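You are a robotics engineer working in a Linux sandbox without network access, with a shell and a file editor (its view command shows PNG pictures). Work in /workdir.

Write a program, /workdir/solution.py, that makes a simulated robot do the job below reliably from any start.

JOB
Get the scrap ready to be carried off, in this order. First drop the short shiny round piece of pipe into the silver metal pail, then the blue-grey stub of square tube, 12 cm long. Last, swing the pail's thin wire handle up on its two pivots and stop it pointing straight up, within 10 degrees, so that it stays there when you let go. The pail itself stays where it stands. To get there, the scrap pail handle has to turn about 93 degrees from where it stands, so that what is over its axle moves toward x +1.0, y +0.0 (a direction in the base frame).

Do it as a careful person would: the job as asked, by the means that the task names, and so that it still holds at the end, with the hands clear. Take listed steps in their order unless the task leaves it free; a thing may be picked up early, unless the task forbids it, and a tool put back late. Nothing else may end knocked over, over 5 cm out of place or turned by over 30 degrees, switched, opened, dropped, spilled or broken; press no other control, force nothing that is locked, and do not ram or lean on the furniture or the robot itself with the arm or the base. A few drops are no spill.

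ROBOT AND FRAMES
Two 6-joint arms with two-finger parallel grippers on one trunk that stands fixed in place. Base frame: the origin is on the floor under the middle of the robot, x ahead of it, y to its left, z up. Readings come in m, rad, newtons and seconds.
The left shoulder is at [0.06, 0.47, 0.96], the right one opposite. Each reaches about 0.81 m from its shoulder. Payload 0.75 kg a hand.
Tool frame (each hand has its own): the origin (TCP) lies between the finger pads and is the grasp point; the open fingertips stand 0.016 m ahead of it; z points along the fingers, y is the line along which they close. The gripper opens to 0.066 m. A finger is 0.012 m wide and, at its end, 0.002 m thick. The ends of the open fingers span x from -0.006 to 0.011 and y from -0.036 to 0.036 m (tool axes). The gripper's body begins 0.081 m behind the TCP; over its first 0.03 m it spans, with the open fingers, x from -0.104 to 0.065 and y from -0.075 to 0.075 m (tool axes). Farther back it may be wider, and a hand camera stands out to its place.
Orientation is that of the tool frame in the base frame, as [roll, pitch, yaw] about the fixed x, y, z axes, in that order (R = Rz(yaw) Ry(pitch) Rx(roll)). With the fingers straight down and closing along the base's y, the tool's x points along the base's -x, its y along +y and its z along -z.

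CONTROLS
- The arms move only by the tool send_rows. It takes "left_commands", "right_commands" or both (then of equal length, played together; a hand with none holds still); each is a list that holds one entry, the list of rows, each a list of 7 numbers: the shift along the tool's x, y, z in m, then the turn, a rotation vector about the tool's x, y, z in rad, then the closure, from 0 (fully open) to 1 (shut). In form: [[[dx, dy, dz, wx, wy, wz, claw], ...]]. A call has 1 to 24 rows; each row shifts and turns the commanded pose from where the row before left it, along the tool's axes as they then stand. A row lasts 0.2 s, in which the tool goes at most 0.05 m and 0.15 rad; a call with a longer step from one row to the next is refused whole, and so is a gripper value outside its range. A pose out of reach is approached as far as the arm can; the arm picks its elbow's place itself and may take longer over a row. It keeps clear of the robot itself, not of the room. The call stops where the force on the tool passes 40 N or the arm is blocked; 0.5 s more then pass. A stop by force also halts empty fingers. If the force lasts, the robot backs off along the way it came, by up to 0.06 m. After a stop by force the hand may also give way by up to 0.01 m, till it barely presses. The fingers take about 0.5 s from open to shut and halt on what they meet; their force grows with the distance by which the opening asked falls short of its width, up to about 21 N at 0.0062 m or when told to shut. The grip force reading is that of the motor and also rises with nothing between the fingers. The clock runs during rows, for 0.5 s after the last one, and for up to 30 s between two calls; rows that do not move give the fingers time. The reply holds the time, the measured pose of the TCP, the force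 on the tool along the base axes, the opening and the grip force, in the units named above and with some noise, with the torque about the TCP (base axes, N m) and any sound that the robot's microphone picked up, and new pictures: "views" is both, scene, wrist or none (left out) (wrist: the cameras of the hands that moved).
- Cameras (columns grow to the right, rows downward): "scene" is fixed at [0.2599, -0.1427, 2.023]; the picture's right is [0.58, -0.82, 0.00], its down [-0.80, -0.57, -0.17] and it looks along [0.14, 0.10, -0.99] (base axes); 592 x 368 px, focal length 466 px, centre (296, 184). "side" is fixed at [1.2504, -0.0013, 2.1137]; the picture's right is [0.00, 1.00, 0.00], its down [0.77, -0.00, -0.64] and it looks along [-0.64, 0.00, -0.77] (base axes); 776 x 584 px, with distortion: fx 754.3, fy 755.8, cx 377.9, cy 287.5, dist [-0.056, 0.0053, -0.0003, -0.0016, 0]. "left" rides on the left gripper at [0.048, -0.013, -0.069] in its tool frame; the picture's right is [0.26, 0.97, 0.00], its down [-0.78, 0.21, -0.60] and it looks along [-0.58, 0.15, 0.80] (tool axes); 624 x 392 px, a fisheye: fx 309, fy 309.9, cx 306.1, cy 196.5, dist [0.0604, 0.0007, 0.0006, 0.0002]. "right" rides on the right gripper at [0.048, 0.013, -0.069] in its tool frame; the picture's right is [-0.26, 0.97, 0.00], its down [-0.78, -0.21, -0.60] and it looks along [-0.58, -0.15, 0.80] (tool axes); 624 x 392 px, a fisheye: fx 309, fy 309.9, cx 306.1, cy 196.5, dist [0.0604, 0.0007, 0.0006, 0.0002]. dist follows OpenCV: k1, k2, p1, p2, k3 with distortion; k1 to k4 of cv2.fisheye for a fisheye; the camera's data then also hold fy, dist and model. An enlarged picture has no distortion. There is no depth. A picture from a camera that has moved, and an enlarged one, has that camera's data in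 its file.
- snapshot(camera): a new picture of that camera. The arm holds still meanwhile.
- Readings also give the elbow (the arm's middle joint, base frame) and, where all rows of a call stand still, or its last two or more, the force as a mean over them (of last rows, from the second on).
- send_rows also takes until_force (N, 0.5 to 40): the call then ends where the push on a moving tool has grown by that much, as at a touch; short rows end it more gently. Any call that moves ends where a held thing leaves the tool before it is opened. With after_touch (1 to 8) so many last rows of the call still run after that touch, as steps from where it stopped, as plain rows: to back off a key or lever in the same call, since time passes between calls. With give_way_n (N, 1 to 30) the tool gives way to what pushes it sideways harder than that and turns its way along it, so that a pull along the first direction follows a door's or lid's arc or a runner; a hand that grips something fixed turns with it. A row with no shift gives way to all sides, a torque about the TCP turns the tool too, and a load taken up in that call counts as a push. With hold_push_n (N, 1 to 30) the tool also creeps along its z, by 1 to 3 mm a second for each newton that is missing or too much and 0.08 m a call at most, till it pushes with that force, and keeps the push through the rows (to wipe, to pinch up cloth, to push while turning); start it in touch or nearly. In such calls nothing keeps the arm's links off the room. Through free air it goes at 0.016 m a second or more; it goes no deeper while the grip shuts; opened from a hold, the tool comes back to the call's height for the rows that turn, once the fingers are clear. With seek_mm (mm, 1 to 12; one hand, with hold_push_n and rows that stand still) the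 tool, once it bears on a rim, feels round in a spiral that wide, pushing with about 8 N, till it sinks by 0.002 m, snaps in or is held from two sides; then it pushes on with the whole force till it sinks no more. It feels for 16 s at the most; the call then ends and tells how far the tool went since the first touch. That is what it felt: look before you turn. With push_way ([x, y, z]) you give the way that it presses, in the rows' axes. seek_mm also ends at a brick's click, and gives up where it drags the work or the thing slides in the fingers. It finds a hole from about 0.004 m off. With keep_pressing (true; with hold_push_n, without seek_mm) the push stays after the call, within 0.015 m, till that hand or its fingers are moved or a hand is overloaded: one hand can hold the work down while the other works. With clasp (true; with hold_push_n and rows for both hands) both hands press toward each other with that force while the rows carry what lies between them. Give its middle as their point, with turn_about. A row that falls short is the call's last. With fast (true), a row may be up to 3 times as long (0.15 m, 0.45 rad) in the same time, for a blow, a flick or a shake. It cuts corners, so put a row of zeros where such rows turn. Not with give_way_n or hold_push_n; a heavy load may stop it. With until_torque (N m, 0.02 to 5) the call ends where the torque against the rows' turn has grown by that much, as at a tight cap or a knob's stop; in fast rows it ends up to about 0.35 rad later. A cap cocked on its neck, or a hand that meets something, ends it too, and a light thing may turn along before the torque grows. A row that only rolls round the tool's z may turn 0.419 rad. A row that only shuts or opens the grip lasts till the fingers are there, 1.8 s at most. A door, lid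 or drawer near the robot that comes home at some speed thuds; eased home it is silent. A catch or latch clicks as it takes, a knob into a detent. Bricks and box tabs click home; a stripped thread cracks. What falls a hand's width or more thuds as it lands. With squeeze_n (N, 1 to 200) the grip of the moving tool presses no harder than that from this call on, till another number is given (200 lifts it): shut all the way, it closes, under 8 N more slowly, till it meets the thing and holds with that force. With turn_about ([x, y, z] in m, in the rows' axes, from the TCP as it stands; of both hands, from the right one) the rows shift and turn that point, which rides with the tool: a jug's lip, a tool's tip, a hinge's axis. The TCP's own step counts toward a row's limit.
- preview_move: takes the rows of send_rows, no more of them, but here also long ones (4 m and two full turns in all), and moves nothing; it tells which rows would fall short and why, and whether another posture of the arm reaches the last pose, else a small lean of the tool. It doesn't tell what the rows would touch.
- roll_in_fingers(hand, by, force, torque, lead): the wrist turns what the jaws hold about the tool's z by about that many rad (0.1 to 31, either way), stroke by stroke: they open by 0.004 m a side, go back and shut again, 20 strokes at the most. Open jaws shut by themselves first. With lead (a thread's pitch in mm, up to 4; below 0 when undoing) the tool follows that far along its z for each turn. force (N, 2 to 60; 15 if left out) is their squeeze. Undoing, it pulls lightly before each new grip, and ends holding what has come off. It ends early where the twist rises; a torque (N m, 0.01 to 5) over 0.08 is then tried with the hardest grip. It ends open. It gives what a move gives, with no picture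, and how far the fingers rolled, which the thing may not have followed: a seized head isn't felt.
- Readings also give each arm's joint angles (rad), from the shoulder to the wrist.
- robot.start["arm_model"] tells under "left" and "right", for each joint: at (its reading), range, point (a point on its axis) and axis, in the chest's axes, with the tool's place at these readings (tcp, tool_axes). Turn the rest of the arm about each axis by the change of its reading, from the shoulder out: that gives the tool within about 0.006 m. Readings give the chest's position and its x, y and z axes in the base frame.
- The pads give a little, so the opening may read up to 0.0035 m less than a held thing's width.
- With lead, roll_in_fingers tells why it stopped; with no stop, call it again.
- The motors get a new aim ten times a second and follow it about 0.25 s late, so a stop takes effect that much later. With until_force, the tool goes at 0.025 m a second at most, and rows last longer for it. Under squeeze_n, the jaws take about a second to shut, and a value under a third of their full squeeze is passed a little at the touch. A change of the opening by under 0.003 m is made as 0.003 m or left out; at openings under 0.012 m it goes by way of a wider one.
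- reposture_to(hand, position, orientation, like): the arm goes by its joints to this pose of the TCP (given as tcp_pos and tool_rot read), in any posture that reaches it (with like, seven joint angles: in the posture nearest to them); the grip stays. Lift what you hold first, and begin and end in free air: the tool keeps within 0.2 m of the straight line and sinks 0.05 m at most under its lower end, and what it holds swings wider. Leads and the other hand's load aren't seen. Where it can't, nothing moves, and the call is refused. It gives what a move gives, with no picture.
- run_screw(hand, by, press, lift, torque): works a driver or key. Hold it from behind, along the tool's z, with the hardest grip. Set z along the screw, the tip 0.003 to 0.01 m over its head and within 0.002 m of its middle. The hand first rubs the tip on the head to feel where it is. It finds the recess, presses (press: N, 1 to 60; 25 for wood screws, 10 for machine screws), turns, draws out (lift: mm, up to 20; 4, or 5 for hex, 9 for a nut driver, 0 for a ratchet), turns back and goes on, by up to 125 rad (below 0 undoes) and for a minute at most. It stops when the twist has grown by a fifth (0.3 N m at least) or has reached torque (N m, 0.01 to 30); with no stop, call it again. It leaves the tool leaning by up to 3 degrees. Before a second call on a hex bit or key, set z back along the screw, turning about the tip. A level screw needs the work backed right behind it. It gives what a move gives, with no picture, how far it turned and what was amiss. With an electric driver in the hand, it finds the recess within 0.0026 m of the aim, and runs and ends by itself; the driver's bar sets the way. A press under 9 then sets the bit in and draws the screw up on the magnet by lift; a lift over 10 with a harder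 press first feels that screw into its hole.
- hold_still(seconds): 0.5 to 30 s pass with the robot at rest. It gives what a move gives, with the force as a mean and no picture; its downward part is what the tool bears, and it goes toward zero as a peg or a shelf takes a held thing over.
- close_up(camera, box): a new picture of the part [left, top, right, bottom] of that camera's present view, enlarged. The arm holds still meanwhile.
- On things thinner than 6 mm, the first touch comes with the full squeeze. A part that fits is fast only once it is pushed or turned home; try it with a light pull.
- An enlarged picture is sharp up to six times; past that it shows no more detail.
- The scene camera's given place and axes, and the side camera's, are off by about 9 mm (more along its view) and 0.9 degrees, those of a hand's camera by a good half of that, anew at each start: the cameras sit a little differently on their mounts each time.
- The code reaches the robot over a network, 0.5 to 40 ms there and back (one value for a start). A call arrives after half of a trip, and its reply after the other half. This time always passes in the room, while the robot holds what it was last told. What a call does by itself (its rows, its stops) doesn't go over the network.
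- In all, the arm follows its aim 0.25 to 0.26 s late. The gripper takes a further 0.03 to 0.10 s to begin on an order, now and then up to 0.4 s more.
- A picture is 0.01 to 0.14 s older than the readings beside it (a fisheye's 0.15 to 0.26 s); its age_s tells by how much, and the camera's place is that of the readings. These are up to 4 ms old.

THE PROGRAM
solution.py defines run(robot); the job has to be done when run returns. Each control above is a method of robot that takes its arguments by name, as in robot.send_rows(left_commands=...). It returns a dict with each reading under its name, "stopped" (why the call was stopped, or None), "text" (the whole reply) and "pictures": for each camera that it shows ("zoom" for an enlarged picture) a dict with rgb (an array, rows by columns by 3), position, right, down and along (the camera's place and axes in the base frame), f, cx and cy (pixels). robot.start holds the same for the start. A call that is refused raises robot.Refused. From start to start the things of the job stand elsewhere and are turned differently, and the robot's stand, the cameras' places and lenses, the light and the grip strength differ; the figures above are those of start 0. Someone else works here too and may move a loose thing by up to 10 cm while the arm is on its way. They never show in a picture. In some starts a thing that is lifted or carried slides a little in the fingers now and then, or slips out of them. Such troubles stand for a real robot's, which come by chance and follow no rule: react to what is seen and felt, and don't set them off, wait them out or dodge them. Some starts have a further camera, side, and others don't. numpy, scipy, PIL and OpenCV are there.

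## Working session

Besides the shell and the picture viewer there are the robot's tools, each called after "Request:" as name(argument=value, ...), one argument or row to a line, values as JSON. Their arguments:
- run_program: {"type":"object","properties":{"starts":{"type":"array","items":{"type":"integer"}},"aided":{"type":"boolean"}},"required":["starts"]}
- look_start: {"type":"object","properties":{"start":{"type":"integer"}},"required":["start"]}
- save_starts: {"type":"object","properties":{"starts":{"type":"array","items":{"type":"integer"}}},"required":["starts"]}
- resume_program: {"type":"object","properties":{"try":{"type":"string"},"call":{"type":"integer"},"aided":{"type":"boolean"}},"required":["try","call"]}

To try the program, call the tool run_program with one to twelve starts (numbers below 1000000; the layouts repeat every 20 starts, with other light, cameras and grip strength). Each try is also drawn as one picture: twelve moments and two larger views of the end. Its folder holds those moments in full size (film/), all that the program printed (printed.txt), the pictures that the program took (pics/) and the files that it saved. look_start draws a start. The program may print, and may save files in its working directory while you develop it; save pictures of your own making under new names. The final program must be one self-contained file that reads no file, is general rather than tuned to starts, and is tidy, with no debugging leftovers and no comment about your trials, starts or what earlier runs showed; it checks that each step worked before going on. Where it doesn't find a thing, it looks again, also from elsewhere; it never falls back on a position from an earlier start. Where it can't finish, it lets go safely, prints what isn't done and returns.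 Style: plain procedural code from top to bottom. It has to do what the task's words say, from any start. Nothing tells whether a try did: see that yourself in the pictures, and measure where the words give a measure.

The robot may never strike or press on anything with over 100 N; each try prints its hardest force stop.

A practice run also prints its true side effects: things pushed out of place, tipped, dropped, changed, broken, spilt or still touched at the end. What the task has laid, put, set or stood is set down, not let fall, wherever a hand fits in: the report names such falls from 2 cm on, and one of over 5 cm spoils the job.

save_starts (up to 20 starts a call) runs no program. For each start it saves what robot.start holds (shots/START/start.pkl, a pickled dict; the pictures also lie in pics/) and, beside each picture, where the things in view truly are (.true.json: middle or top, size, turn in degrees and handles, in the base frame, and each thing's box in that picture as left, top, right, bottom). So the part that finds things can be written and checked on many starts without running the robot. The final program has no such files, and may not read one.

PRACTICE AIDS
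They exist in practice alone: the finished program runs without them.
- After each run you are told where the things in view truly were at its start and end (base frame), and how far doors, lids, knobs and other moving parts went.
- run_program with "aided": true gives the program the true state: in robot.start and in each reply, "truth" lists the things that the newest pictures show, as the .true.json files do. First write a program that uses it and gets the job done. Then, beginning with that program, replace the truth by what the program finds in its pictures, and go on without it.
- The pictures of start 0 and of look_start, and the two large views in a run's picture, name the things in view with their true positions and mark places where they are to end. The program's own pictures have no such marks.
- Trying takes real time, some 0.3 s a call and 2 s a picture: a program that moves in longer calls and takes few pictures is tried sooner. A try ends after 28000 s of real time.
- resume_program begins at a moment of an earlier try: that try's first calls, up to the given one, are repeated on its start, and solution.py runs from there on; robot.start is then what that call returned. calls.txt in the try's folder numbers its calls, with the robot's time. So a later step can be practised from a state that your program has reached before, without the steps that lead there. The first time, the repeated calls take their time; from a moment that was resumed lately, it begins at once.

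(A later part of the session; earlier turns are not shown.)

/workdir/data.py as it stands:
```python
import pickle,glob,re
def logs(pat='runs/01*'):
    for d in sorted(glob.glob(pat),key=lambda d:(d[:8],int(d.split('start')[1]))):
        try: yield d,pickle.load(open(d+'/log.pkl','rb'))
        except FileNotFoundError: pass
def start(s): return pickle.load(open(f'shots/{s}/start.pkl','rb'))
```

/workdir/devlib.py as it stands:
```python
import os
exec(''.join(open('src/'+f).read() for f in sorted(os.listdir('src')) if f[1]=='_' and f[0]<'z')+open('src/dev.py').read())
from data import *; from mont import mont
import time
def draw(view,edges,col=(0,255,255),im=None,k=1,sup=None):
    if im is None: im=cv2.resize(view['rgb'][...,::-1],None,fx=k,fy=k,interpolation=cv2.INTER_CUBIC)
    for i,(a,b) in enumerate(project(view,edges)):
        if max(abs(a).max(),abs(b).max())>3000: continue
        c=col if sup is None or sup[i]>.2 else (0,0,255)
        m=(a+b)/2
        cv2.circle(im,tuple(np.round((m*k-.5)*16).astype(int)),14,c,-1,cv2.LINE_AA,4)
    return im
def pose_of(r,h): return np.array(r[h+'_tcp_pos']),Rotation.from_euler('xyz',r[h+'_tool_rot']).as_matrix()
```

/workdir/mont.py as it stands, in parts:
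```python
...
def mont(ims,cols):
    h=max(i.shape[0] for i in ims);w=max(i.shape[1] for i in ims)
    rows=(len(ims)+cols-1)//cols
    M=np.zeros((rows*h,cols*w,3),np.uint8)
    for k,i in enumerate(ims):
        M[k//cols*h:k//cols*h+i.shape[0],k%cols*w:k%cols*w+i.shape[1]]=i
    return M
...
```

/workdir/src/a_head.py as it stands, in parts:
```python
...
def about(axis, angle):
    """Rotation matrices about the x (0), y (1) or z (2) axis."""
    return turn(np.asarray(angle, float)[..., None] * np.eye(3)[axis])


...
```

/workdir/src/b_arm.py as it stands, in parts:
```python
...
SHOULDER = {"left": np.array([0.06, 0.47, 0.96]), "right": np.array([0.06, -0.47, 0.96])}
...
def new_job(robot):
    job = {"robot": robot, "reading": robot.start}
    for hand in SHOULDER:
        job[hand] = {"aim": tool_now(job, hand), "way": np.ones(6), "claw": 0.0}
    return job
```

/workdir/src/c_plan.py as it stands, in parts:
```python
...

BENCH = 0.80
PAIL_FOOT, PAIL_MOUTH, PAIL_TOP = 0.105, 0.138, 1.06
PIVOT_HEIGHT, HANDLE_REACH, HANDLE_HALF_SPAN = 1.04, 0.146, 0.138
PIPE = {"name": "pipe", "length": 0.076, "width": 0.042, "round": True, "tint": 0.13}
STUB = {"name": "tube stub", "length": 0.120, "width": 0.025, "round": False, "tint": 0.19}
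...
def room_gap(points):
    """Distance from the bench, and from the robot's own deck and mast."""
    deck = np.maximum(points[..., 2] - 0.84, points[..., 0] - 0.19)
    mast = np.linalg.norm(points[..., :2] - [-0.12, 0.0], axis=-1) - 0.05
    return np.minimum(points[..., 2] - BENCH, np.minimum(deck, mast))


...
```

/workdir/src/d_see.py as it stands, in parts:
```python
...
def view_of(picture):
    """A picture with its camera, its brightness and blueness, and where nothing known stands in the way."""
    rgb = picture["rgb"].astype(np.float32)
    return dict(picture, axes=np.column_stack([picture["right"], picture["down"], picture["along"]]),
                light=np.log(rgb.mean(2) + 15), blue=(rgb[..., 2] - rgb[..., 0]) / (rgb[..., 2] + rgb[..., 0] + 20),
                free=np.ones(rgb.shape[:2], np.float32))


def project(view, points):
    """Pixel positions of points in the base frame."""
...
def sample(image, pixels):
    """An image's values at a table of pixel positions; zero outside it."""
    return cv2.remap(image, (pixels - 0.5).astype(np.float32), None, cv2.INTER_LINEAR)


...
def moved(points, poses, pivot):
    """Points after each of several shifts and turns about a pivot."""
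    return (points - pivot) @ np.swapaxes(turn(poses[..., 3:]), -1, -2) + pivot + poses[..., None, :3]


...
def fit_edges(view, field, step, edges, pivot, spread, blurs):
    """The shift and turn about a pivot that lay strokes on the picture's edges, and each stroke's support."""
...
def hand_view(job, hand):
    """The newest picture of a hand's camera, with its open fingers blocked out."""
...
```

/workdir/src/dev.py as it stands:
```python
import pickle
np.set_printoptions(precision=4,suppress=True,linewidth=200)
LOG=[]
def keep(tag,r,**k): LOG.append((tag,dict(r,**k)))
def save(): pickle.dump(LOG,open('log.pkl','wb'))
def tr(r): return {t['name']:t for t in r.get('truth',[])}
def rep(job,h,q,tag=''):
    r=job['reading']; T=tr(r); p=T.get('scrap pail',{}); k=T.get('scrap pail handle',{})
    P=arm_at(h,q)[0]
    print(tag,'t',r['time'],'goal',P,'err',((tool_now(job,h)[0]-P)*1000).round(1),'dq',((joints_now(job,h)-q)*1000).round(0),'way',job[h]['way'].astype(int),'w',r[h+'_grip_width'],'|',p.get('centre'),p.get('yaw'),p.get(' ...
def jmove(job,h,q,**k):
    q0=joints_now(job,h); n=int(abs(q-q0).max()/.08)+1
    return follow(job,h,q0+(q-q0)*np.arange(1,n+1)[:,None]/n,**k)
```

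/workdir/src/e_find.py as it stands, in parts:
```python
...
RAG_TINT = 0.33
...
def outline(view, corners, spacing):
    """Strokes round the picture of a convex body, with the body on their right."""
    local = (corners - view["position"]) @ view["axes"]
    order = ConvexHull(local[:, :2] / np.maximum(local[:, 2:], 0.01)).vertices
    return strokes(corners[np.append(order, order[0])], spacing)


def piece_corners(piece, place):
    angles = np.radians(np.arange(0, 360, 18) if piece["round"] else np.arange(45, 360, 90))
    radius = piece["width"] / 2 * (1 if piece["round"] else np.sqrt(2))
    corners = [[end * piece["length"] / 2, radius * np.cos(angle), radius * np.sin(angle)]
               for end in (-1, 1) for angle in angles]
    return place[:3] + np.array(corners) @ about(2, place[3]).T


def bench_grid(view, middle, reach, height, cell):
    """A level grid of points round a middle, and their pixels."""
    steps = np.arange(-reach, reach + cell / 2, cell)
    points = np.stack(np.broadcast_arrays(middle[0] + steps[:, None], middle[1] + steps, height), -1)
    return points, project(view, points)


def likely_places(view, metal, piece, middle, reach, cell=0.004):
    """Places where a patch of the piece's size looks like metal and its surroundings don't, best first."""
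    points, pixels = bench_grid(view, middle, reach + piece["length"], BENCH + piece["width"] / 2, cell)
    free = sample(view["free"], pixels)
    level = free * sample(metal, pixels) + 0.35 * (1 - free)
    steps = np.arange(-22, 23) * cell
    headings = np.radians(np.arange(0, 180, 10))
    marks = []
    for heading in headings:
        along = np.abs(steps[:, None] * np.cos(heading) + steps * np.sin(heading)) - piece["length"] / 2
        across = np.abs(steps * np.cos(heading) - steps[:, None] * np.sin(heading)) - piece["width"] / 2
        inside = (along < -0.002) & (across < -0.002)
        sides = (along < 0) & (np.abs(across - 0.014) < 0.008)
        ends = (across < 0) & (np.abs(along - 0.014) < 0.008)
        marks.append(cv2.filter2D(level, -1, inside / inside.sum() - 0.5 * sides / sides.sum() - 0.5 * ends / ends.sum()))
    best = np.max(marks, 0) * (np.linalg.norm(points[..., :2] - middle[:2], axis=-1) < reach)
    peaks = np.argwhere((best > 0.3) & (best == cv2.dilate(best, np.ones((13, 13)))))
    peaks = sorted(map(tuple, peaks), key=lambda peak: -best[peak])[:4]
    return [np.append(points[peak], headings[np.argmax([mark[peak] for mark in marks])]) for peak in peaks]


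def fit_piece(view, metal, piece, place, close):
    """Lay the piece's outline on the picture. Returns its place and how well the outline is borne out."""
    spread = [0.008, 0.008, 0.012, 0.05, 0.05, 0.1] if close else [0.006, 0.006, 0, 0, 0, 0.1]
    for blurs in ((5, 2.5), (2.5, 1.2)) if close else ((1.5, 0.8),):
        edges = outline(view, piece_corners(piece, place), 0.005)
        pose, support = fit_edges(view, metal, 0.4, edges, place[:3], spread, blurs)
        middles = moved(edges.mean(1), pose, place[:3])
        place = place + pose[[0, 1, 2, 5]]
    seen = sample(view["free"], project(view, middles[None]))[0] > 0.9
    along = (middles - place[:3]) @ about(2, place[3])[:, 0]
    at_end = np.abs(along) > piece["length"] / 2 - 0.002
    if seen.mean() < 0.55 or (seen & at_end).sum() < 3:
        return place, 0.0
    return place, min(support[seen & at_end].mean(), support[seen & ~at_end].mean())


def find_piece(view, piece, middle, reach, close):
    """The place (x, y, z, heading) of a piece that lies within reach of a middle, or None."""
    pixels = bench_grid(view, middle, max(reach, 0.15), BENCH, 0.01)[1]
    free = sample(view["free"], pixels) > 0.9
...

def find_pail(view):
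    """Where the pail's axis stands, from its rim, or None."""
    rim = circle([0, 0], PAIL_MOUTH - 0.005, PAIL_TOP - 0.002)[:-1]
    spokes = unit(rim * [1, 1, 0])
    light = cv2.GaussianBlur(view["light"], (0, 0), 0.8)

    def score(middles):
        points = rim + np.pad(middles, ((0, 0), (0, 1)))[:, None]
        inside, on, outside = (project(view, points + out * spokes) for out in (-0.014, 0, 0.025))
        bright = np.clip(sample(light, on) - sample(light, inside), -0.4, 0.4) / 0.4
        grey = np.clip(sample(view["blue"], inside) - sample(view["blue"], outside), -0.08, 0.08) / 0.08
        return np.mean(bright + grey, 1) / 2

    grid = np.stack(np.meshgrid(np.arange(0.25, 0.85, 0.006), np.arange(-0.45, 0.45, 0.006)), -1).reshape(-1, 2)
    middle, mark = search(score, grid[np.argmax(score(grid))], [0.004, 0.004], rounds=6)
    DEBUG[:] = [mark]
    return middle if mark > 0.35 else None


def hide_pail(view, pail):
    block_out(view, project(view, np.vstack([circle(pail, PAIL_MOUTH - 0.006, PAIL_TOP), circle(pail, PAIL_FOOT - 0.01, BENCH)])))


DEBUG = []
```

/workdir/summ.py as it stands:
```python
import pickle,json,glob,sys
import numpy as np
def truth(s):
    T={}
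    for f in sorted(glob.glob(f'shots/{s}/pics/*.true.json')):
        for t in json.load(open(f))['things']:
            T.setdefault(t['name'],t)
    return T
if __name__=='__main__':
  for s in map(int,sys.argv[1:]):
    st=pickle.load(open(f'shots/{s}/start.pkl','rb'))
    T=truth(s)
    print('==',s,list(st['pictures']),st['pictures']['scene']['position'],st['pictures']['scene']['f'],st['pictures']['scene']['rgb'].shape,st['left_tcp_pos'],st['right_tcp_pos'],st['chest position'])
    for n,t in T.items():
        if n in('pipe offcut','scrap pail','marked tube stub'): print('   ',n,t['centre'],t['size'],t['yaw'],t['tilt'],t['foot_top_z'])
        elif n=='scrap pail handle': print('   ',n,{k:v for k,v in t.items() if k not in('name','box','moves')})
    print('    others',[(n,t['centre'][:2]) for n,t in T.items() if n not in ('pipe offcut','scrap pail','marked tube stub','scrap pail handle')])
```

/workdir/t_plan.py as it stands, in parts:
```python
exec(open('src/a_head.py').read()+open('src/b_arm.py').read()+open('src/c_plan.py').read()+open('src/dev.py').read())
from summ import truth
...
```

View /workdir/v/m0.png

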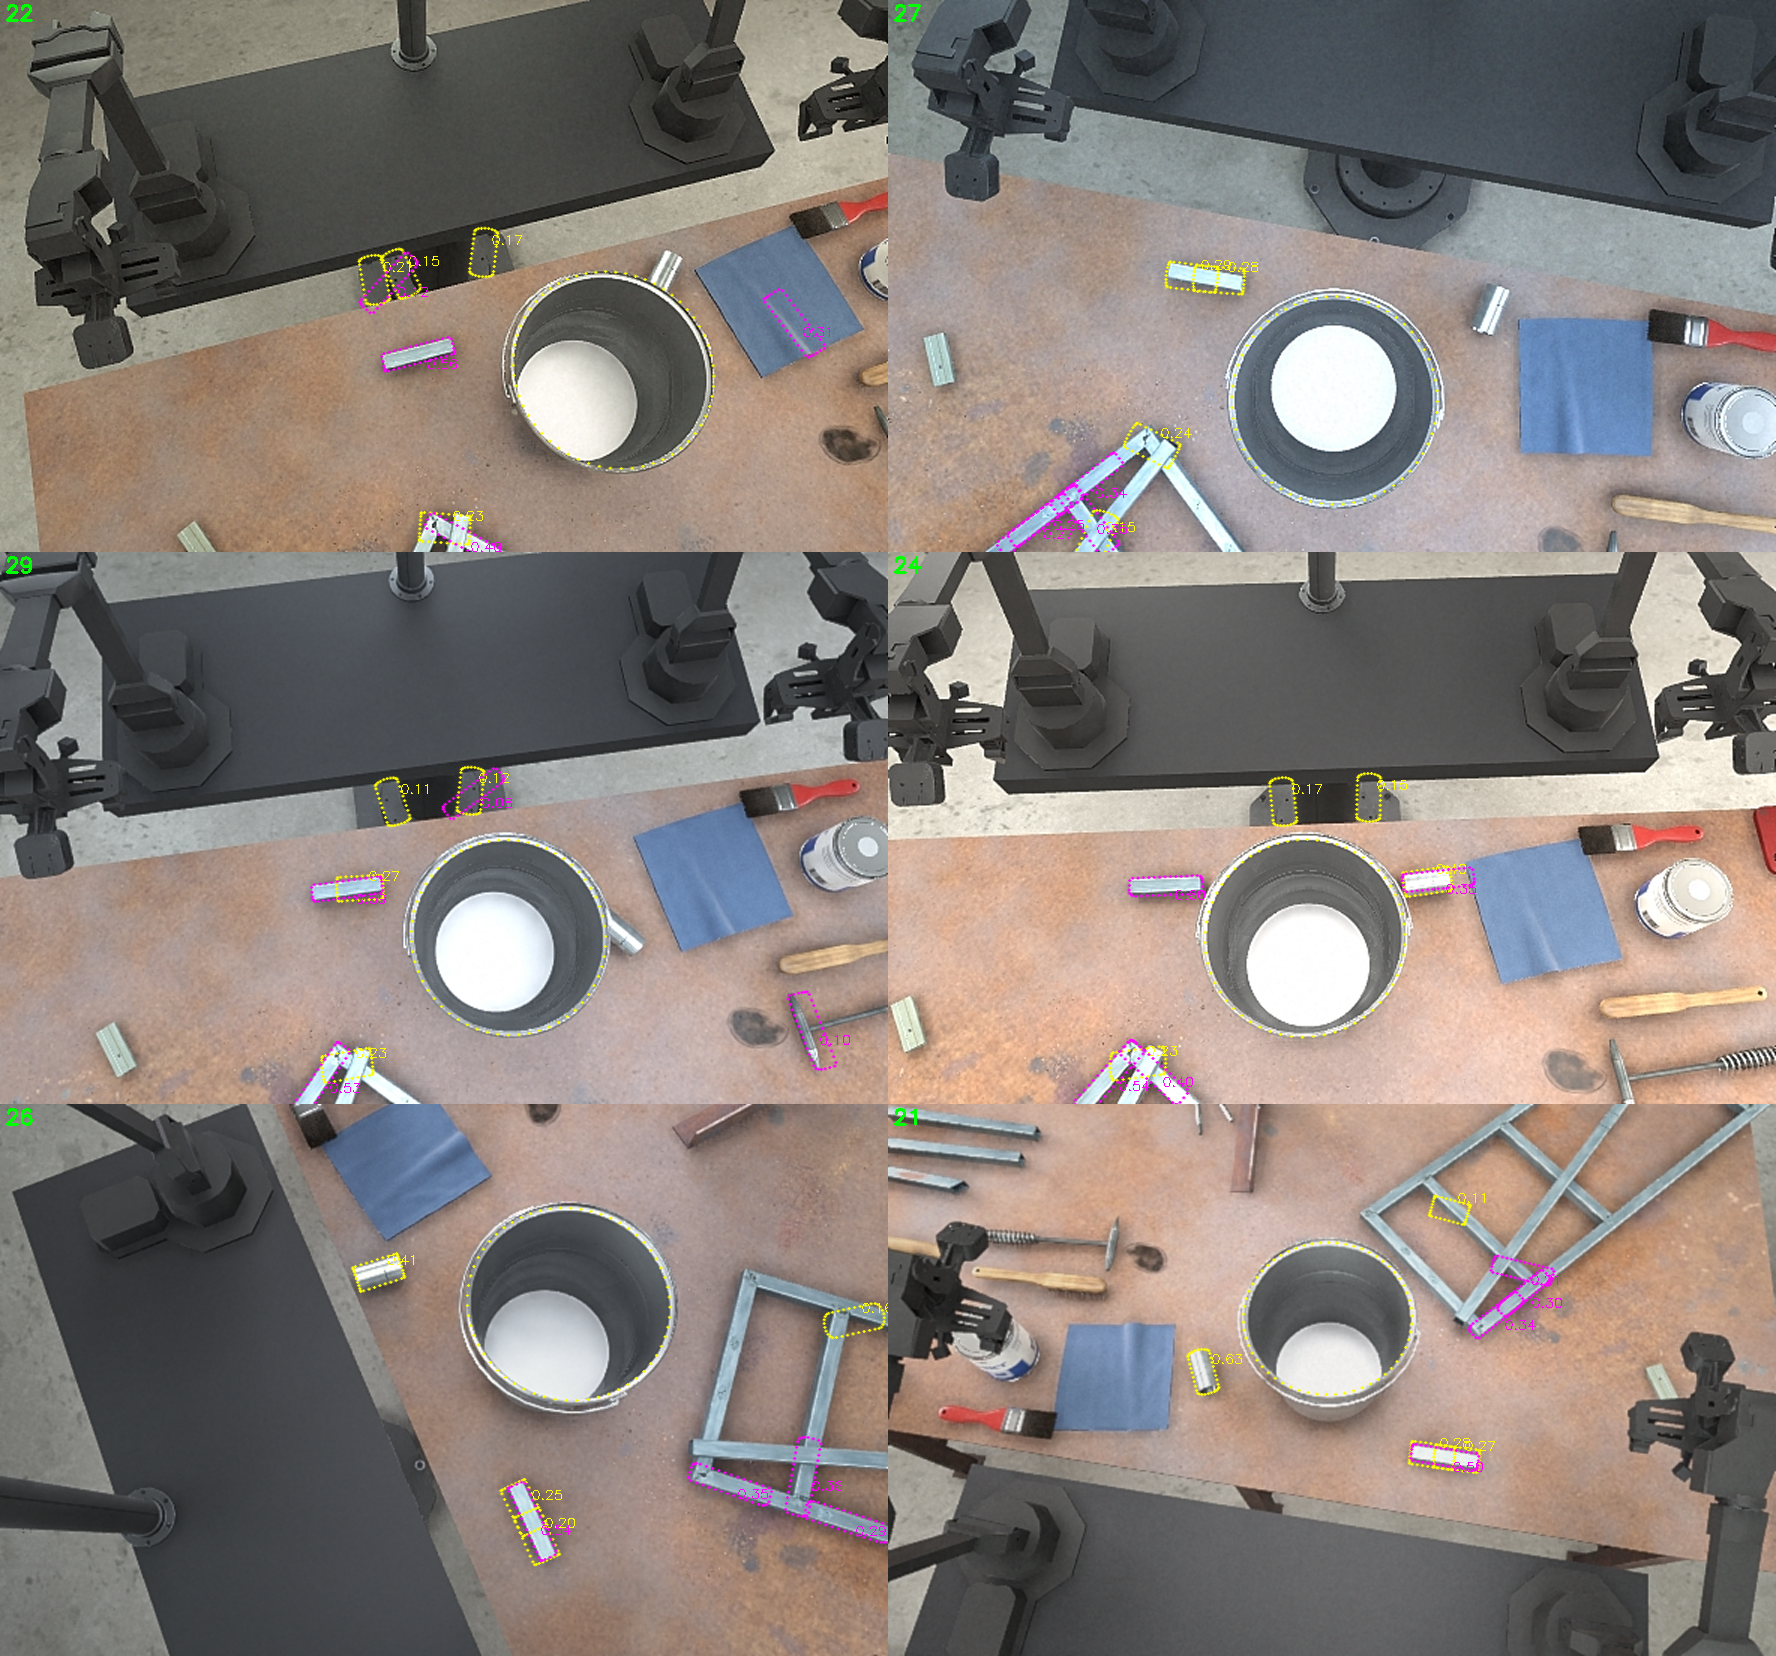

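```bash
cd /workdir; python3 - <<'EOF'
s=open('src/e_find.py').read()
a=s.index('def likely_places'); b=s.index('def find_pail')
s=s[:a]+'''def likely_places(view, metal, piece, middle, reach, cell=0.004):
    """Places where a patch of the piece's size looks like metal and its surroundings don't, best first."""
    points, pixels = bench_grid(view, middle, reach + piece["length"], BENCH + piece["width"] / 2, cell)
    free = sample(view["free"], pixels)
    level = free * sample(metal, pixels) + 0.35 * (1 - free)
    steps = np.arange(-22, 23) * cell
    headings = np.radians(np.arange(0, 180, 10))
    marks = []
    for heading in headings:
        along = steps[:, None] * np.cos(heading) + steps * np.sin(heading)
        across = steps * np.cos(heading) - steps[:, None] * np.sin(heading)
        length, width = piece["length"] / 2, piece["width"] / 2
        parts = [(np.abs(along) < length - 0.002) & (np.abs(across) < width - 0.003)]
        for side in (-1, 1):
            parts += [(np.abs(along) < length) & (np.abs(side * across - width - 0.014) < 0.008),
                      (np.abs(across) < width) & (np.abs(side * along - length - 0.014) < 0.008)]
        inside, *around = (cv2.filter2D(level, -1, part / part.sum()) for part in parts)
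        marks.append(inside - 0.5 * np.mean(around, 0) - 0.5 * np.max(around, 0))
    allowed = (np.linalg.norm(points[..., :2] - middle[:2], axis=-1) < reach) & (points[..., 0] > DECK_FRONT)
    allowed &= np.min([np.linalg.norm(points - shoulder, axis=-1) for shoulder in SHOULDER.values()], 0) < 0.72
    best = np.max(marks, 0) * allowed
    peaks = np.argwhere((best > 0.15) & (best == cv2.dilate(best, np.ones((13, 13)))))
    peaks = sorted(map(tuple, peaks), key=lambda peak: -best[peak])[:5]
    return [np.append(points[peak], headings[np.argmax([mark[peak] for mark in marks])]) for peak in peaks]


def fit_piece(view, metal, piece, place, close):
    """Lay the piece's outline on the picture. Returns how well its sides and ends show, and its place."""
    spread = [0.008, 0.008, 0.012, 0.05, 0.05, 0.1] if close else [0.006, 0.006, 0, 0, 0, 0.1]
    for blurs in ((5, 2.5), (2.5, 1.2)) if close else ((1.5, 0.8),):
        edges = outline(view, piece_corners(piece, place), 0.004)
        pose, support = fit_edges(view, metal, 0.4, edges, place[:3], spread, blurs)
        along, across, _ = ((edges.mean(1) - place[:3]) @ about(2, place[3])).T
        seen = sample(view["free"], project(view, moved(edges.mean(1), pose[None], place[:3])))[0] > 0.9
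        place = place + pose[[0, 1, 2, 5]]
    at_end = np.abs(along) > piece["length"] / 2 - 0.001
    sides = [at_end & (along > 0), at_end & (along < 0), ~at_end & (across > 0), ~at_end & (across < 0)]
    marks = [support[side & seen].mean() for side in sides if (side & seen).sum() > 0.4 * side.sum()]
    if len(marks) < 3:
        return 0.0, place
    return (np.mean(marks) + min(marks)) / 2 * (1 if len(marks) == 4 else 0.8), place


def find_piece(view, piece, middle, reach, close):
    """Pairs of a mark and a place (x, y, z, heading) where the piece may lie, within reach of a middle."""
    pixels = bench_grid(view, middle, max(reach, 0.15), BENCH, 0.01)[1]
    free = sample(view["free"], pixels) > 0.9
    if free.sum() < 50:
        return []
    blue = cv2.GaussianBlur(view["blue"], (0, 0), 0.7)
    bench = free & (sample(blue, pixels) < np.percentile(sample(blue, pixels)[free], 40))
    tint = blue - np.median(sample(blue, pixels)[bench]) - 0.01
    metal = np.interp(tint, [0, piece["tint"], piece["tint"] + 0.05, RAG_TINT], [0, 1, 1, 0])
    metal = np.maximum(metal, np.interp(view["rgb"][..., 2], [225, 250], [0, 1])).astype(np.float32)
    lit = np.interp(view["light"] - np.median(sample(view["light"], pixels)[bench]), [-0.9, -0.5], [0, 1])
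    return [fit_piece(view, metal, piece, place, close)
            for place in likely_places(view, (metal * lit).astype(np.float32), piece, middle, reach)]


'''+s[b:]
open('src/e_find.py','w').write(s)
s=open('src/c_plan.py').read()
s=s.replace("BENCH = 0.80\n","BENCH = 0.80\nDECK_TOP, DECK_FRONT = 0.84, 0.19\n").replace("points[..., 2] - 0.84, points[..., 0] - 0.19","points[..., 2] - DECK_TOP, points[..., 0] - DECK_FRONT")
open('src/c_plan.py','w').write(s)
EOF
cat > t_scene.py <<'EOF'
from devlib import *
from summ import truth
import sys
cams=sys.argv[1].split(','); ims=[]; rows=[]
for s in range(*map(int,sys.argv[2:4])):
    st=start(s); T=truth(s); t0=time.time(); job=new_job(type('R',(),{'start':st}))
    pail=find_pail(view_of(st['pictures']['scene'])); true=np.array(T['scrap pail']['centre'][:2]); m=DEBUG[0]
    out='%3d pail %3.0f %.2f'%(s,np.linalg.norm(pail-true)*1000,m)
    for piece,n in((PIPE,'pipe offcut'),(STUB,'marked tube stub')):
        out+=' || '+n[:4]; t=T[n]
        for cam in cams:
            if cam not in st['pictures']: continue
            v=hand_view(job,cam) if cam in SHOULDER else view_of(st['pictures'][cam]); hide_pail(v,pail)
            F=find_piece(v,piece,pail,.55,False)
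            good=[f for f in F if np.linalg.norm(f[1][:2]-t['centre'][:2])<.06]; bad=[f[0] for f in F if np.linalg.norm(f[1][:2]-t['centre'][:2])>=.06]
            g=max(good,key=lambda f:f[0],default=None)
            out+=' |%s %s / %.2f'%(cam[:2],'%.2f %2.0f %3.0f'%(g[0],np.linalg.norm(g[1][:2]-t['centre'][:2])*1000,(np.degrees(g[1][3])-t['yaw']+90)%180-90) if g else '   -       ',max(bad,default=0))
    print(out,'%.1fs'%(time.time()-t0))
EOF
python3 t_scene.py scene,side,left,right 0 40
```

```text
  0 pail  18 0.81 || pipe |sc 0.60 16  -2 / 0.21 |si 0.45 10   1 / 0.24 |le    -        / 0.13 |ri    -        / 0.25 || mark |sc 0.61 15   0 / 0.42 |si 0.30 11  -0 / 0.24 |le    -        / 0.10 |ri 0.51 31  -3 / 0.27 4.9s
  1 pail   7 0.83 || pipe |sc 0.63  8  -0 / 0.24 |si 0.58  6   0 / 0.47 |le    -        / 0.14 |ri    -        / 0.27 || mark |sc 0.56  8   1 / 0.41 |si 0.57  6   1 / 0.16 |le    -        / 0.20 |ri 0.39 19  -1 / 0.20 4.9s
  2 pail  32 1.00 || pipe |sc 0.56 34   0 / 0.22 |si 0.57  5   1 / 0.40 |le 0.53 19   1 / 0.18 |ri    -        / 0.09 || mark |sc 0.60 35   1 / 0.36 |si 0.60  4  -0 / 0.16 |le    -        / 0.16 |ri 0.50  4   1 / 0.00 4.7s
  3 pail  19 0.74 || pipe |sc 0.59 22  -2 / 0.29 |si 0.55  9  -0 / 0.20 |le    -        / 0.13 |ri    -        / 0.15 || mark |sc 0.60 20  -0 / 0.39 |si 0.43  7  -1 / 0.28 |le    -        / 0.15 |ri 0.30 11   1 / 0.05 4.9s
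  4 pail  23 0.83 || pipe |sc 0.61 34  -3 / 0.20 |si 0.23 20   1 / 0.39 |le 0.63 24  -3 / 0.21 |ri    -        / 0.12 || mark |sc 0.54 29  -1 / 0.38 |si 0.60 23   0 / 0.36 |le    -        / 0.13 |ri 0.39 15  -2 / 0.23 4.9s
  5 pail   7 0.87 || pipe |sc 0.54 13  -2 / 0.14 |si 0.55 18  -3 / 0.28 |le 0.50 17  -1 / 0.12 |ri    -        / 0.11 || mark |sc 0.56 15   0 / 0.19 |si 0.61 13   0 / 0.26 |le    -        / 0.13 |ri 0.29 43  -0 / 0.16 5.0s
  6 pail  15 0.81 || pipe |sc 0.48 17  -0 / 0.30 |si 0.38 18   0 / 0.31 |le    -        / 0.18 |ri    -        / 0.28 || mark |sc 0.59 14   1 / 0.41 |si 0.44 17  -0 / 0.36 |le    -        / 0.15 |ri 0.55 43  -6 / 0.19 4.7s
  7 pail  13 0.92 || pipe |sc 0.47 14  -0 / 0.22 |si 0.49 19   1 / 0.20 |le 0.43 36   1 / 0.21 |ri    -        / 0.35 || mark |sc 0.62 15  -0 / 0.44 |si 0.59 14  -1 / 0.27 |le    -        / 0.16 |ri 0.00 18   1 / 0.21 4.8s
  8 pail   4 0.99 || pipe |sc 0.55  4  -0 / 0.16 |si 0.58 11   0 / 0.43 |le 0.49  8   1 / 0.17 |ri    -        / 0.31 || mark |sc 0.59  3   0 / 0.40 |si 0.58 10  -0 / 0.14 |le    -        / 0.29 |ri    -        / 0.24 4.6s
  9 pail  12 0.96 || pipe |sc 0.58 11   1 / 0.18 |si 0.58  5  -1 / 0.15 |le    -        / 0.13 |ri    -        / 0.13 || mark |sc 0.61  8   0 / 0.41 |si 0.58  3  -0 / 0.30 |le    -        / 0.22 |ri 0.38 38  -2 / 0.05 4.5s
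 10 pail   4 0.79 || pipe |sc 0.63 10   1 / 0.28 |si 0.51  5  -1 / 0.33 |le 0.63  9  -1 / 0.15 |ri    -        / 0.15 || mark |sc 0.60 12  -0 / 0.39 |si 0.59  3   0 / 0.29 |le    -        / 0.18 |ri 0.42 30   2 / 0.20 4.6s
 11 pail   8 0.81 || pipe |sc 0.61 18  -1 / 0.22 |si 0.30 19   4 / 0.13 |le 0.57 54  -6 / 0.13 |ri    -        / 0.23 || mark |sc 0.61 17   0 / 0.41 |si 0.37 20  -0 / 0.36 |le    -        / 0.16 |ri 0.35 23   1 / 0.20 4.7s
 12 pail  20 0.95 || pipe |sc 0.57 16  -0 / 0.16 |si 0.50 11  -0 / 0.26 |le 0.56 21   2 / 0.23 |ri    -        / 0.30 || mark |sc 0.60 22  -1 / 0.45 |si    -        / 0.41 |le    -        / 0.31 |ri 0.51 18  -2 / 0.19 4.7s
 13 pail  21 1.00 || pipe |sc 0.57 22   2 / 0.20 |si 0.56  3   3 / 0.25 |le 0.52 59   5 / 0.06 |ri    -        / 0.12 || mark |sc 0.63 22  -0 / 0.43 |si 0.61  7   0 / 0.28 |le    -        / 0.28 |ri 0.32 37  -0 / 0.20 4.9s
 14 pail   3 0.77 || pipe |sc 0.59  4  -0 / 0.31 |si 0.40 16   1 / 0.22 |le    -        / 0.20 |ri    -        / 0.21 || mark |sc 0.61  5  -0 / 0.42 |si 0.54 17  -0 / 0.28 |le    -        / 0.18 |ri 0.45 41  -3 / 0.09 4.9s
 15 pail   5 0.99 || pipe |sc 0.59  8  -0 / 0.17 |si 0.33  7  13 / 0.29 |le 0.58 35   4 / 0.09 |ri    -        / 0.30 || mark |sc 0.62  7  -0 / 0.45 |si 0.56  3  -1 / 0.32 |le    -        / 0.18 |ri 0.50 25  -2 / 0.13 4.6s
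 16 pail  12 0.87 || pipe |sc 0.57  8  -1 / 0.22 |si 0.62  4  -1 / 0.39 |le 0.34 55  -1 / 0.19 |ri    -        / 0.30 || mark |sc 0.60 10  -1 / 0.43 |si 0.60  8   0 / 0.18 |le    -        / 0.23 |ri 0.48 42   1 / 0.24 4.6s
 17 pail  23 1.00 || pipe |sc 0.62 27  -2 / 0.25 |si 0.29  7  -1 / 0.40 |le 0.63 22  -3 / 0.10 |ri    -        / 0.36 || mark |sc 0.62 31  -1 / 0.39 |si 0.59  6   1 / 0.34 |le    -        / 0.19 |ri 0.53 22   2 / 0.22 4.7s
 18 pail   8 0.74 || pipe |sc 0.58  5   2 / 0.27 |si    -        / 0.31 |le 0.62 16  -0 / 0.11 |ri    -        / 0.34 || mark |sc 0.59  2   1 / 0.37 |si 0.59  9  -0 / 0.33 |le    -        / 0.14 |ri 0.51 13  -1 / 0.23 4.6s
 19 pail  14 1.00 || pipe |sc 0.58 15  -1 / 0.22 |si 0.55  6   4 / 0.20 |le 0.48 46   3 / 0.12 |ri    -        / 0.18 || mark |sc 0.59 14  -0 / 0.43 |si 0.60  5  -0 / 0.24 |le    -        / 0.13 |ri 0.45 37  -0 / 0.22 4.8s
 20 pail   7 0.94 || pipe |sc 0.61  8  -0 / 0.21 |si 0.61 21  -1 / 0.18 |le    -        / 0.07 |ri    -        / 0.28 || mark |sc 0.62 16   0 / 0.41 |si 0.55 11  -1 / 0.29 |le    -        / 0.16 |ri 0.51 31  -3 / 0.22 4.9s
 21 pail  23 0.79 || pipe |sc 0.61 25  -0 / 0.26 |si 0.26  4  -1 / 0.14 |le 0.44 57   3 / 0.13 |ri    -        / 0.27 || mark |sc 0.50 27   1 / 0.41 |si 0.53  4  -1 / 0.37 |le    -        / 0.24 |ri 0.47 15  -1 / 0.23 4.7s
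 22 pail  12 0.79 || pipe |sc 0.47 17  -0 / 0.17 |si 0.40  7   1 / 0.24 |le 0.55 20   2 / 0.15 |ri    -        / 0.09 || mark |sc 0.55 13  -0 / 0.30 |si 0.60  5   1 / 0.34 |le    -        / 0.13 |ri 0.45  4   1 / 0.00 4.4s
 23 pail  10 0.98 || pipe |sc 0.58 10   2 / 0.16 |si 0.59 10   0 / 0.28 |le    -        / 0.16 |ri    -        / 0.09 || mark |sc 0.60  9   0 / 0.41 |si 0.58  9   0 / 0.43 |le    -        / 0.15 |ri 0.48  8   0 / 0.06 4.5s
 24 pail   3 0.91 || pipe |sc 0.40 12  -0 / 0.25 |si 0.43 16  -2 / 0.26 |le 0.64 25  -2 / 0.14 |ri    -        / 0.16 || mark |sc 0.61 13   0 / 0.44 |si 0.45 17  -0 / 0.30 |le    -        / 0.14 |ri 0.35 18  -2 / 0.17 4.8s
 25 pail  28 0.85 || pipe |sc 0.57 34  -1 / 0.22 |si 0.63  8   0 / 0.35 |le 0.49 17  -3 / 0.10 |ri    -        / 0.07 || mark |sc 0.61 38  -1 / 0.44 |si 0.59 12   1 / 0.14 |le    -        / 0.13 |ri 0.31 45  -0 / 0.06 4.7s
 26 pail   7 0.87 || pipe |sc 0.42 11   3 / 0.21 |si 0.38  8  -1 / 0.17 |le    -        / 0.12 |ri    -        / 0.11 || mark |sc 0.53 11   0 / 0.40 |si 0.44 12  -0 / 0.31 |le    -        / 0.19 |ri 0.55 42  -5 / 0.23 4.8s
 27 pail  15 1.00 || pipe |sc 0.49 12   1 / 0.21 |si 0.52 20   1 / 0.37 |le 0.33 37  -0 / 0.23 |ri    -        / 0.16 || mark |sc 0.59 15  -0 / 0.43 |si 0.57 24   1 / 0.16 |le    -        / 0.16 |ri 0.44 15  -1 / 0.24 5.1s
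 28 pail  18 0.69 || pipe |sc 0.58 15  -2 / 0.26 |si 0.59  5  -0 / 0.25 |le 0.22 34 -73 / 0.15 |ri    -        / 0.26 || mark |sc 0.58 13   0 / 0.40 |si 0.42 10  -1 / 0.38 |le    -        / 0.15 |ri    -        / 0.28 5.1s
 29 pail  10 0.99 || pipe |sc 0.45  9   1 / 0.17 |si 0.57  4   0 / 0.32 |le    -        / 0.10 |ri    -        / 0.21 || mark |sc 0.60 11  -0 / 0.41 |si 0.58  4  -0 / 0.38 |le    -        / 0.14 |ri 0.40 38  -2 / 0.08 5.2s
 30 pail  20 0.84 || pipe |sc 0.56 11   0 / 0.18 |si 0.56 16   2 / 0.26 |le 0.60  9   0 / 0.14 |ri    -        / 0.14 || mark |sc 0.56  8   0 / 0.41 |si 0.58 13  -1 / 0.29 |le    -        / 0.24 |ri 0.48 31   2 / 0.07 5.1s
 31 pail   7 1.00 || pipe |sc 0.56  8   0 / 0.26 |si 0.57  5   2 / 0.38 |le 0.56 55  -7 / 0.15 |ri    -        / 0.31 || mark |sc 0.61  7   0 / 0.42 |si 0.60 10   2 / 0.20 |le    -        / 0.16 |ri 0.33 24   0 / 0.20 5.2s
 32 pail  12 0.81 || pipe |sc 0.58  9   3 / 0.27 |si 0.53 11  -0 / 0.24 |le 0.55 22   2 / 0.14 |ri    -        / 0.12 || mark |sc 0.59 22   2 / 0.41 |si 0.38 14   0 / 0.37 |le    -        / 0.20 |ri 0.53 19  -2 / 0.20 4.7s
 33 pail   7 0.97 || pipe |sc 0.51 15   2 / 0.28 |si 0.29  5   2 / 0.45 |le 0.41 59   7 / 0.10 |ri    -        / 0.11 || mark |sc 0.60 11   1 / 0.37 |si 0.60  6   0 / 0.24 |le    -        / 0.28 |ri 0.33 36  -0 / 0.17 4.8s
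 34 pail   2 0.99 || pipe |sc 0.59  4  -1 / 0.18 |si 0.63 18  -1 / 0.18 |le    -        / 0.13 |ri    -        / 0.23 || mark |sc 0.61  5  -1 / 0.42 |si 0.44 25   0 / 0.10 |le    -        / 0.14 |ri 0.48 42  -3 / 0.13 4.7s
 35 pail  14 0.99 || pipe |sc 0.50 16  -1 / 0.20 |si 0.46 22   0 / 0.30 |le 0.60 38   4 / 0.13 |ri    -        / 0.28 || mark |sc 0.62 16   0 / 0.34 |si 0.20 22   0 / 0.37 |le    -        / 0.22 |ri 0.52 26  -2 / 0.06 4.6s
 36 pail   9 0.88 || pipe |sc 0.57 10   0 / 0.22 |si 0.52  4  -0 / 0.28 |le 0.39 44  -1 / 0.17 |ri    -        / 0.31 || mark |sc 0.60  5  -0 / 0.44 |si 0.58 13  -1 / 0.16 |le    -        / 0.24 |ri 0.48 43   1 / 0.22 4.7s
 37 pail  25 0.81 || pipe |sc 0.59 29  -1 / 0.23 |si 0.54 10  -1 / 0.22 |le 0.00 21  -2 / 0.10 |ri    -        / 0.31 || mark |sc 0.59 23   1 / 0.42 |si 0.21  6  -1 / 0.30 |le    -        / 0.21 |ri 0.52 24   2 / 0.20 4.6s
 38 pail   7 0.77 || pipe |sc 0.62  8   1 / 0.23 |si 0.39  5   1 / 0.33 |le 0.65 15  -0 / 0.12 |ri    -        / 0.08 || mark |sc 0.60  6   1 / 0.32 |si 0.60  6   0 / 0.36 |le    -        / 0.12 |ri 0.38 19  -0 / 0.24 4.5s
 39 pail   6 0.83 || pipe |sc 0.60 10  -1 / 0.26 |si 0.61 12   1 / 0.17 |le 0.42 46   3 / 0.11 |ri    -        / 0.19 || mark |sc 0.60  8  -0 / 0.39 |si 0.26  9   0 / 0.41 |le    -        / 0.16 |ri 0.46 38  -1 / 0.24 4.6s
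```

```bash
cd /workdir; cat > t_wrist.py <<'EOF'
from devlib import *
import sys
ims=[]
for d,L in logs(sys.argv[1]):
    job=new_job(type('R',(),{'start':L[0][1]}))
    for h in SHOULDER: hand_view(job,h)
    out=d[-8:]; known=tr(L[0][1])
    for t,r in L[1:]:
        known.update(tr(r))
        if t[:4] not in('pipe','mark'): continue
        piece,n=(PIPE,'pipe offcut') if t[:4]=='pipe' else (STUB,'marked tube stub'); h=r['hand']; job['reading']=r
        c=np.array(known[n]['centre']); yaw=np.radians(known[n]['yaw'])
        if t[5:] in('look','near','at'):
            v=hand_view(job,h); t0=time.time()
            F=find_piece(v,piece,c+[.02,-.02,0],.13,True); dt=time.time()-t0
            O=find_piece(v,STUB if piece is PIPE else PIPE,c+[.02,-.02,0],.13,True)
            m,p=max(F,key=lambda f:f[0],default=(0,np.r_[c,yaw]))
            e=(p[:3]-c)@about(2,yaw)*1000
            out+=' | %s %.2f/%.2f %5.1f %5.1f %5.1f %4.0f'%(t[0]+t[5],m,max([f[0] for f in O],default=0),*e,(np.degrees(p[3]-yaw)+90)%180-90)
            im=draw(v,outline(v,piece_corners(piece,p),.004)); im[v['free']<.5]//=2; ims.append(im)
            c0,y0=c,yaw
            if t[5:]=='look': cl=c
        if t[5:]=='shut':
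            out+=' shift %.0f'%(((c-cl)@about(2,y0))[1]*1000); print(out); out=' '*8
for k in range(0,len(ims),12): cv2.imwrite(f'v/m{k//12}.png',mont(ims[k:k+12],3))
print(dt)
EOF
python3 t_wrist.py 'runs/011*'
```

```text
1_start0 | pl 0.60/0.35  -2.8  11.4   6.9    1 | pn 0.58/0.13  -0.1  10.5   4.4    0 | pa 0.36/0.10  -6.5   9.0  -0.2   -0 shift -10
         | ml 0.58/0.37   7.8  -1.0  -5.5   -2 | mn 0.58/0.33   5.6   0.0  -3.7   -2 | ma 0.23/0.29  -4.4   1.7  -3.6   -2 shift 0
1_start2 | pl 0.54/0.15  -4.7  -2.4   1.9    1 | pn 0.53/0.14  -4.3   0.0   1.2    1 | pa 0.10/0.15 -52.0  11.8 -12.2   32 shift -4
         | ml 0.60/0.36  -3.9  -0.6   0.0    1 | mn 0.59/0.31  -4.0  -0.6  -0.9    1 | ma 0.38/0.26  -9.8  -0.7  -2.9    0 shift 0
1_start5 | pl 0.61/0.13   3.2   1.3  -2.4   -3 | pn 0.61/0.13   1.0   0.4  -2.1   -4 | pa 0.55/0.14   0.3  -0.9  -0.6   -3 shift -2
         | ml 0.60/0.36  -7.9  -2.8   2.0   -2 | mn 0.61/0.31  -5.2  -2.0   0.1   -2 | ma 0.49/0.32 -12.1  -0.9  -2.9   -3 shift 2
1_start6 | pl 0.52/0.31   0.8  -4.1   0.1   -1 | pn 0.48/0.10   0.6  -3.3  -0.3   -1 | pa 0.38/0.19   0.6  -2.7  -0.4   -1 shift 6
         | ml 0.61/0.37  -8.5   9.6   1.4   -5 | mn 0.58/0.36 -10.6   5.0  -0.2   -5 | ma 0.60/0.33  -9.7  -0.9  -0.9   -5 shift 1
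1_start7 | pl 0.53/0.12   7.0  -7.2  -2.8    3 | pn 0.45/0.17  -7.5  -2.9   1.5    2 | pl 0.56/0.23  -1.1  -6.7   3.0    1 | pa 0.51/0.13  -9.5  -2.9   1.8    2 shift 2
         | ml 0.59/0.38  -1.3   4.8  -4.2    1 | mn 0.60/0.33  -2.8   2.1  -2.3    1 | ma 0.25/0.30 -12.4   0.9  -4.8    1 shift -2
1_start8 | pl 0.59/0.15  -0.8   0.4  -3.1    2 | pn 0.58/0.16   0.7   1.1  -1.3    2 | pa 0.49/0.18   1.8   1.8  -0.1    2 shift -1
         | ml 0.62/0.37  18.5  -2.3  -7.9    4 | mn 0.11/0.22 -36.7 -35.6  -6.4  -84 | ml 0.49/0.37  10.6  -2.5 -21.5    4 | ma 0.00/0.24   4.9   3.3  -4.8    5 shift 17
         | ml 0.60/0.32  20.0   0.1  -8.3    4 | mn 0.47/0.27   7.3   3.2 -14.7    5 | ma 0.42/0.23  -5.6   6.4 -13.7    5 shift -5
1_start9 | pl 0.55/0.14  -1.4   5.8  -4.7   -1 | pn 0.53/0.14  -1.8   3.7  -3.6   -1 | pa 0.44/0.13  -1.9   1.6  -2.6   -1 shift -2
         | ml 0.59/0.38  -8.1   0.5   2.4   -4 | mn 0.60/0.31  -6.0  -0.1  -0.1   -4 | ma 0.34/0.28  -8.8  -1.0  -1.1   -5 shift 2
_start10 | pl 0.58/0.13   5.2  -2.7   1.9   -1 | pn 0.55/0.11   4.1  -3.4   1.6   -1 | pa 0.46/0.15   2.7  -3.9   1.0   -1 shift 5
         | ml 0.58/0.36 -11.4  -2.7   3.5   -1 | mn 0.58/0.35  -9.5  -2.2   0.2   -1 | ma 0.31/0.29 -18.5  -2.3  -2.3   -2 shift 3
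_start11 | pl 0.61/0.13  -2.8 -12.9  -6.9   -8 | pn 0.59/0.14  -1.6  -7.6  -5.0   -8 | pa 0.55/0.17  -0.3  -2.4  -2.6   -8 shift 0
         | ml 0.58/0.37  -7.7  -0.6   2.7   -1 | mn 0.59/0.34  -5.9  -0.9   0.5   -1 | ma 0.33/0.29 -19.7  -0.6  -3.8   -2 shift 1
_start12 | pl 0.59/0.13  -1.2  -4.3   3.0    1 | pn 0.56/0.22   1.2  -3.2   1.9    1 | pa 0.48/0.14   3.0  -1.8   1.5    2 shift 3
         | ml 0.62/0.36   2.1   3.0  -2.8   -1 | mn 0.61/0.33   0.7   2.8  -3.1   -1 | ma 0.47/0.29  -7.8   1.0  -3.4   -1 shift 0
_start13 | pl 0.53/0.17   6.9  -3.3   1.2    5 | pn 0.00/0.00  -2.8   7.0  -9.4   14 | pl 0.58/0.15   3.4  -4.1  -1.0    5 | pa 0.52/0.15  -0.2  -5.4  -1.5    4 shift 6
         | ml 0.60/0.36  -8.1  -2.9   2.5   -2 | mn 0.61/0.31  -4.0  -1.9   1.0   -2 | ma 0.35/0.30  -9.0  -1.2  -1.9   -3 shift 0
_start14 | pl 0.59/0.13  -0.3   4.0   0.1    0 | pn 0.58/0.21  -0.1   1.4   0.5    1 | pa 0.55/0.12  -0.0  -1.0   0.0    0 shift 3
         | pl 0.57/0.15  -1.0   3.0  -0.6    0 | pn 0.55/0.13  -1.1   0.9   0.2    1 | pa 0.48/0.17  -0.9  -1.6   0.6    0 shift -1
         | ml 0.61/0.35   1.7   7.6  -6.3   -1 | mn 0.60/0.32  -1.0   4.6  -4.1   -1 | ma 0.58/0.34  -2.9   1.3  -1.9   -0 shift 0
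0.16343998908996582
```

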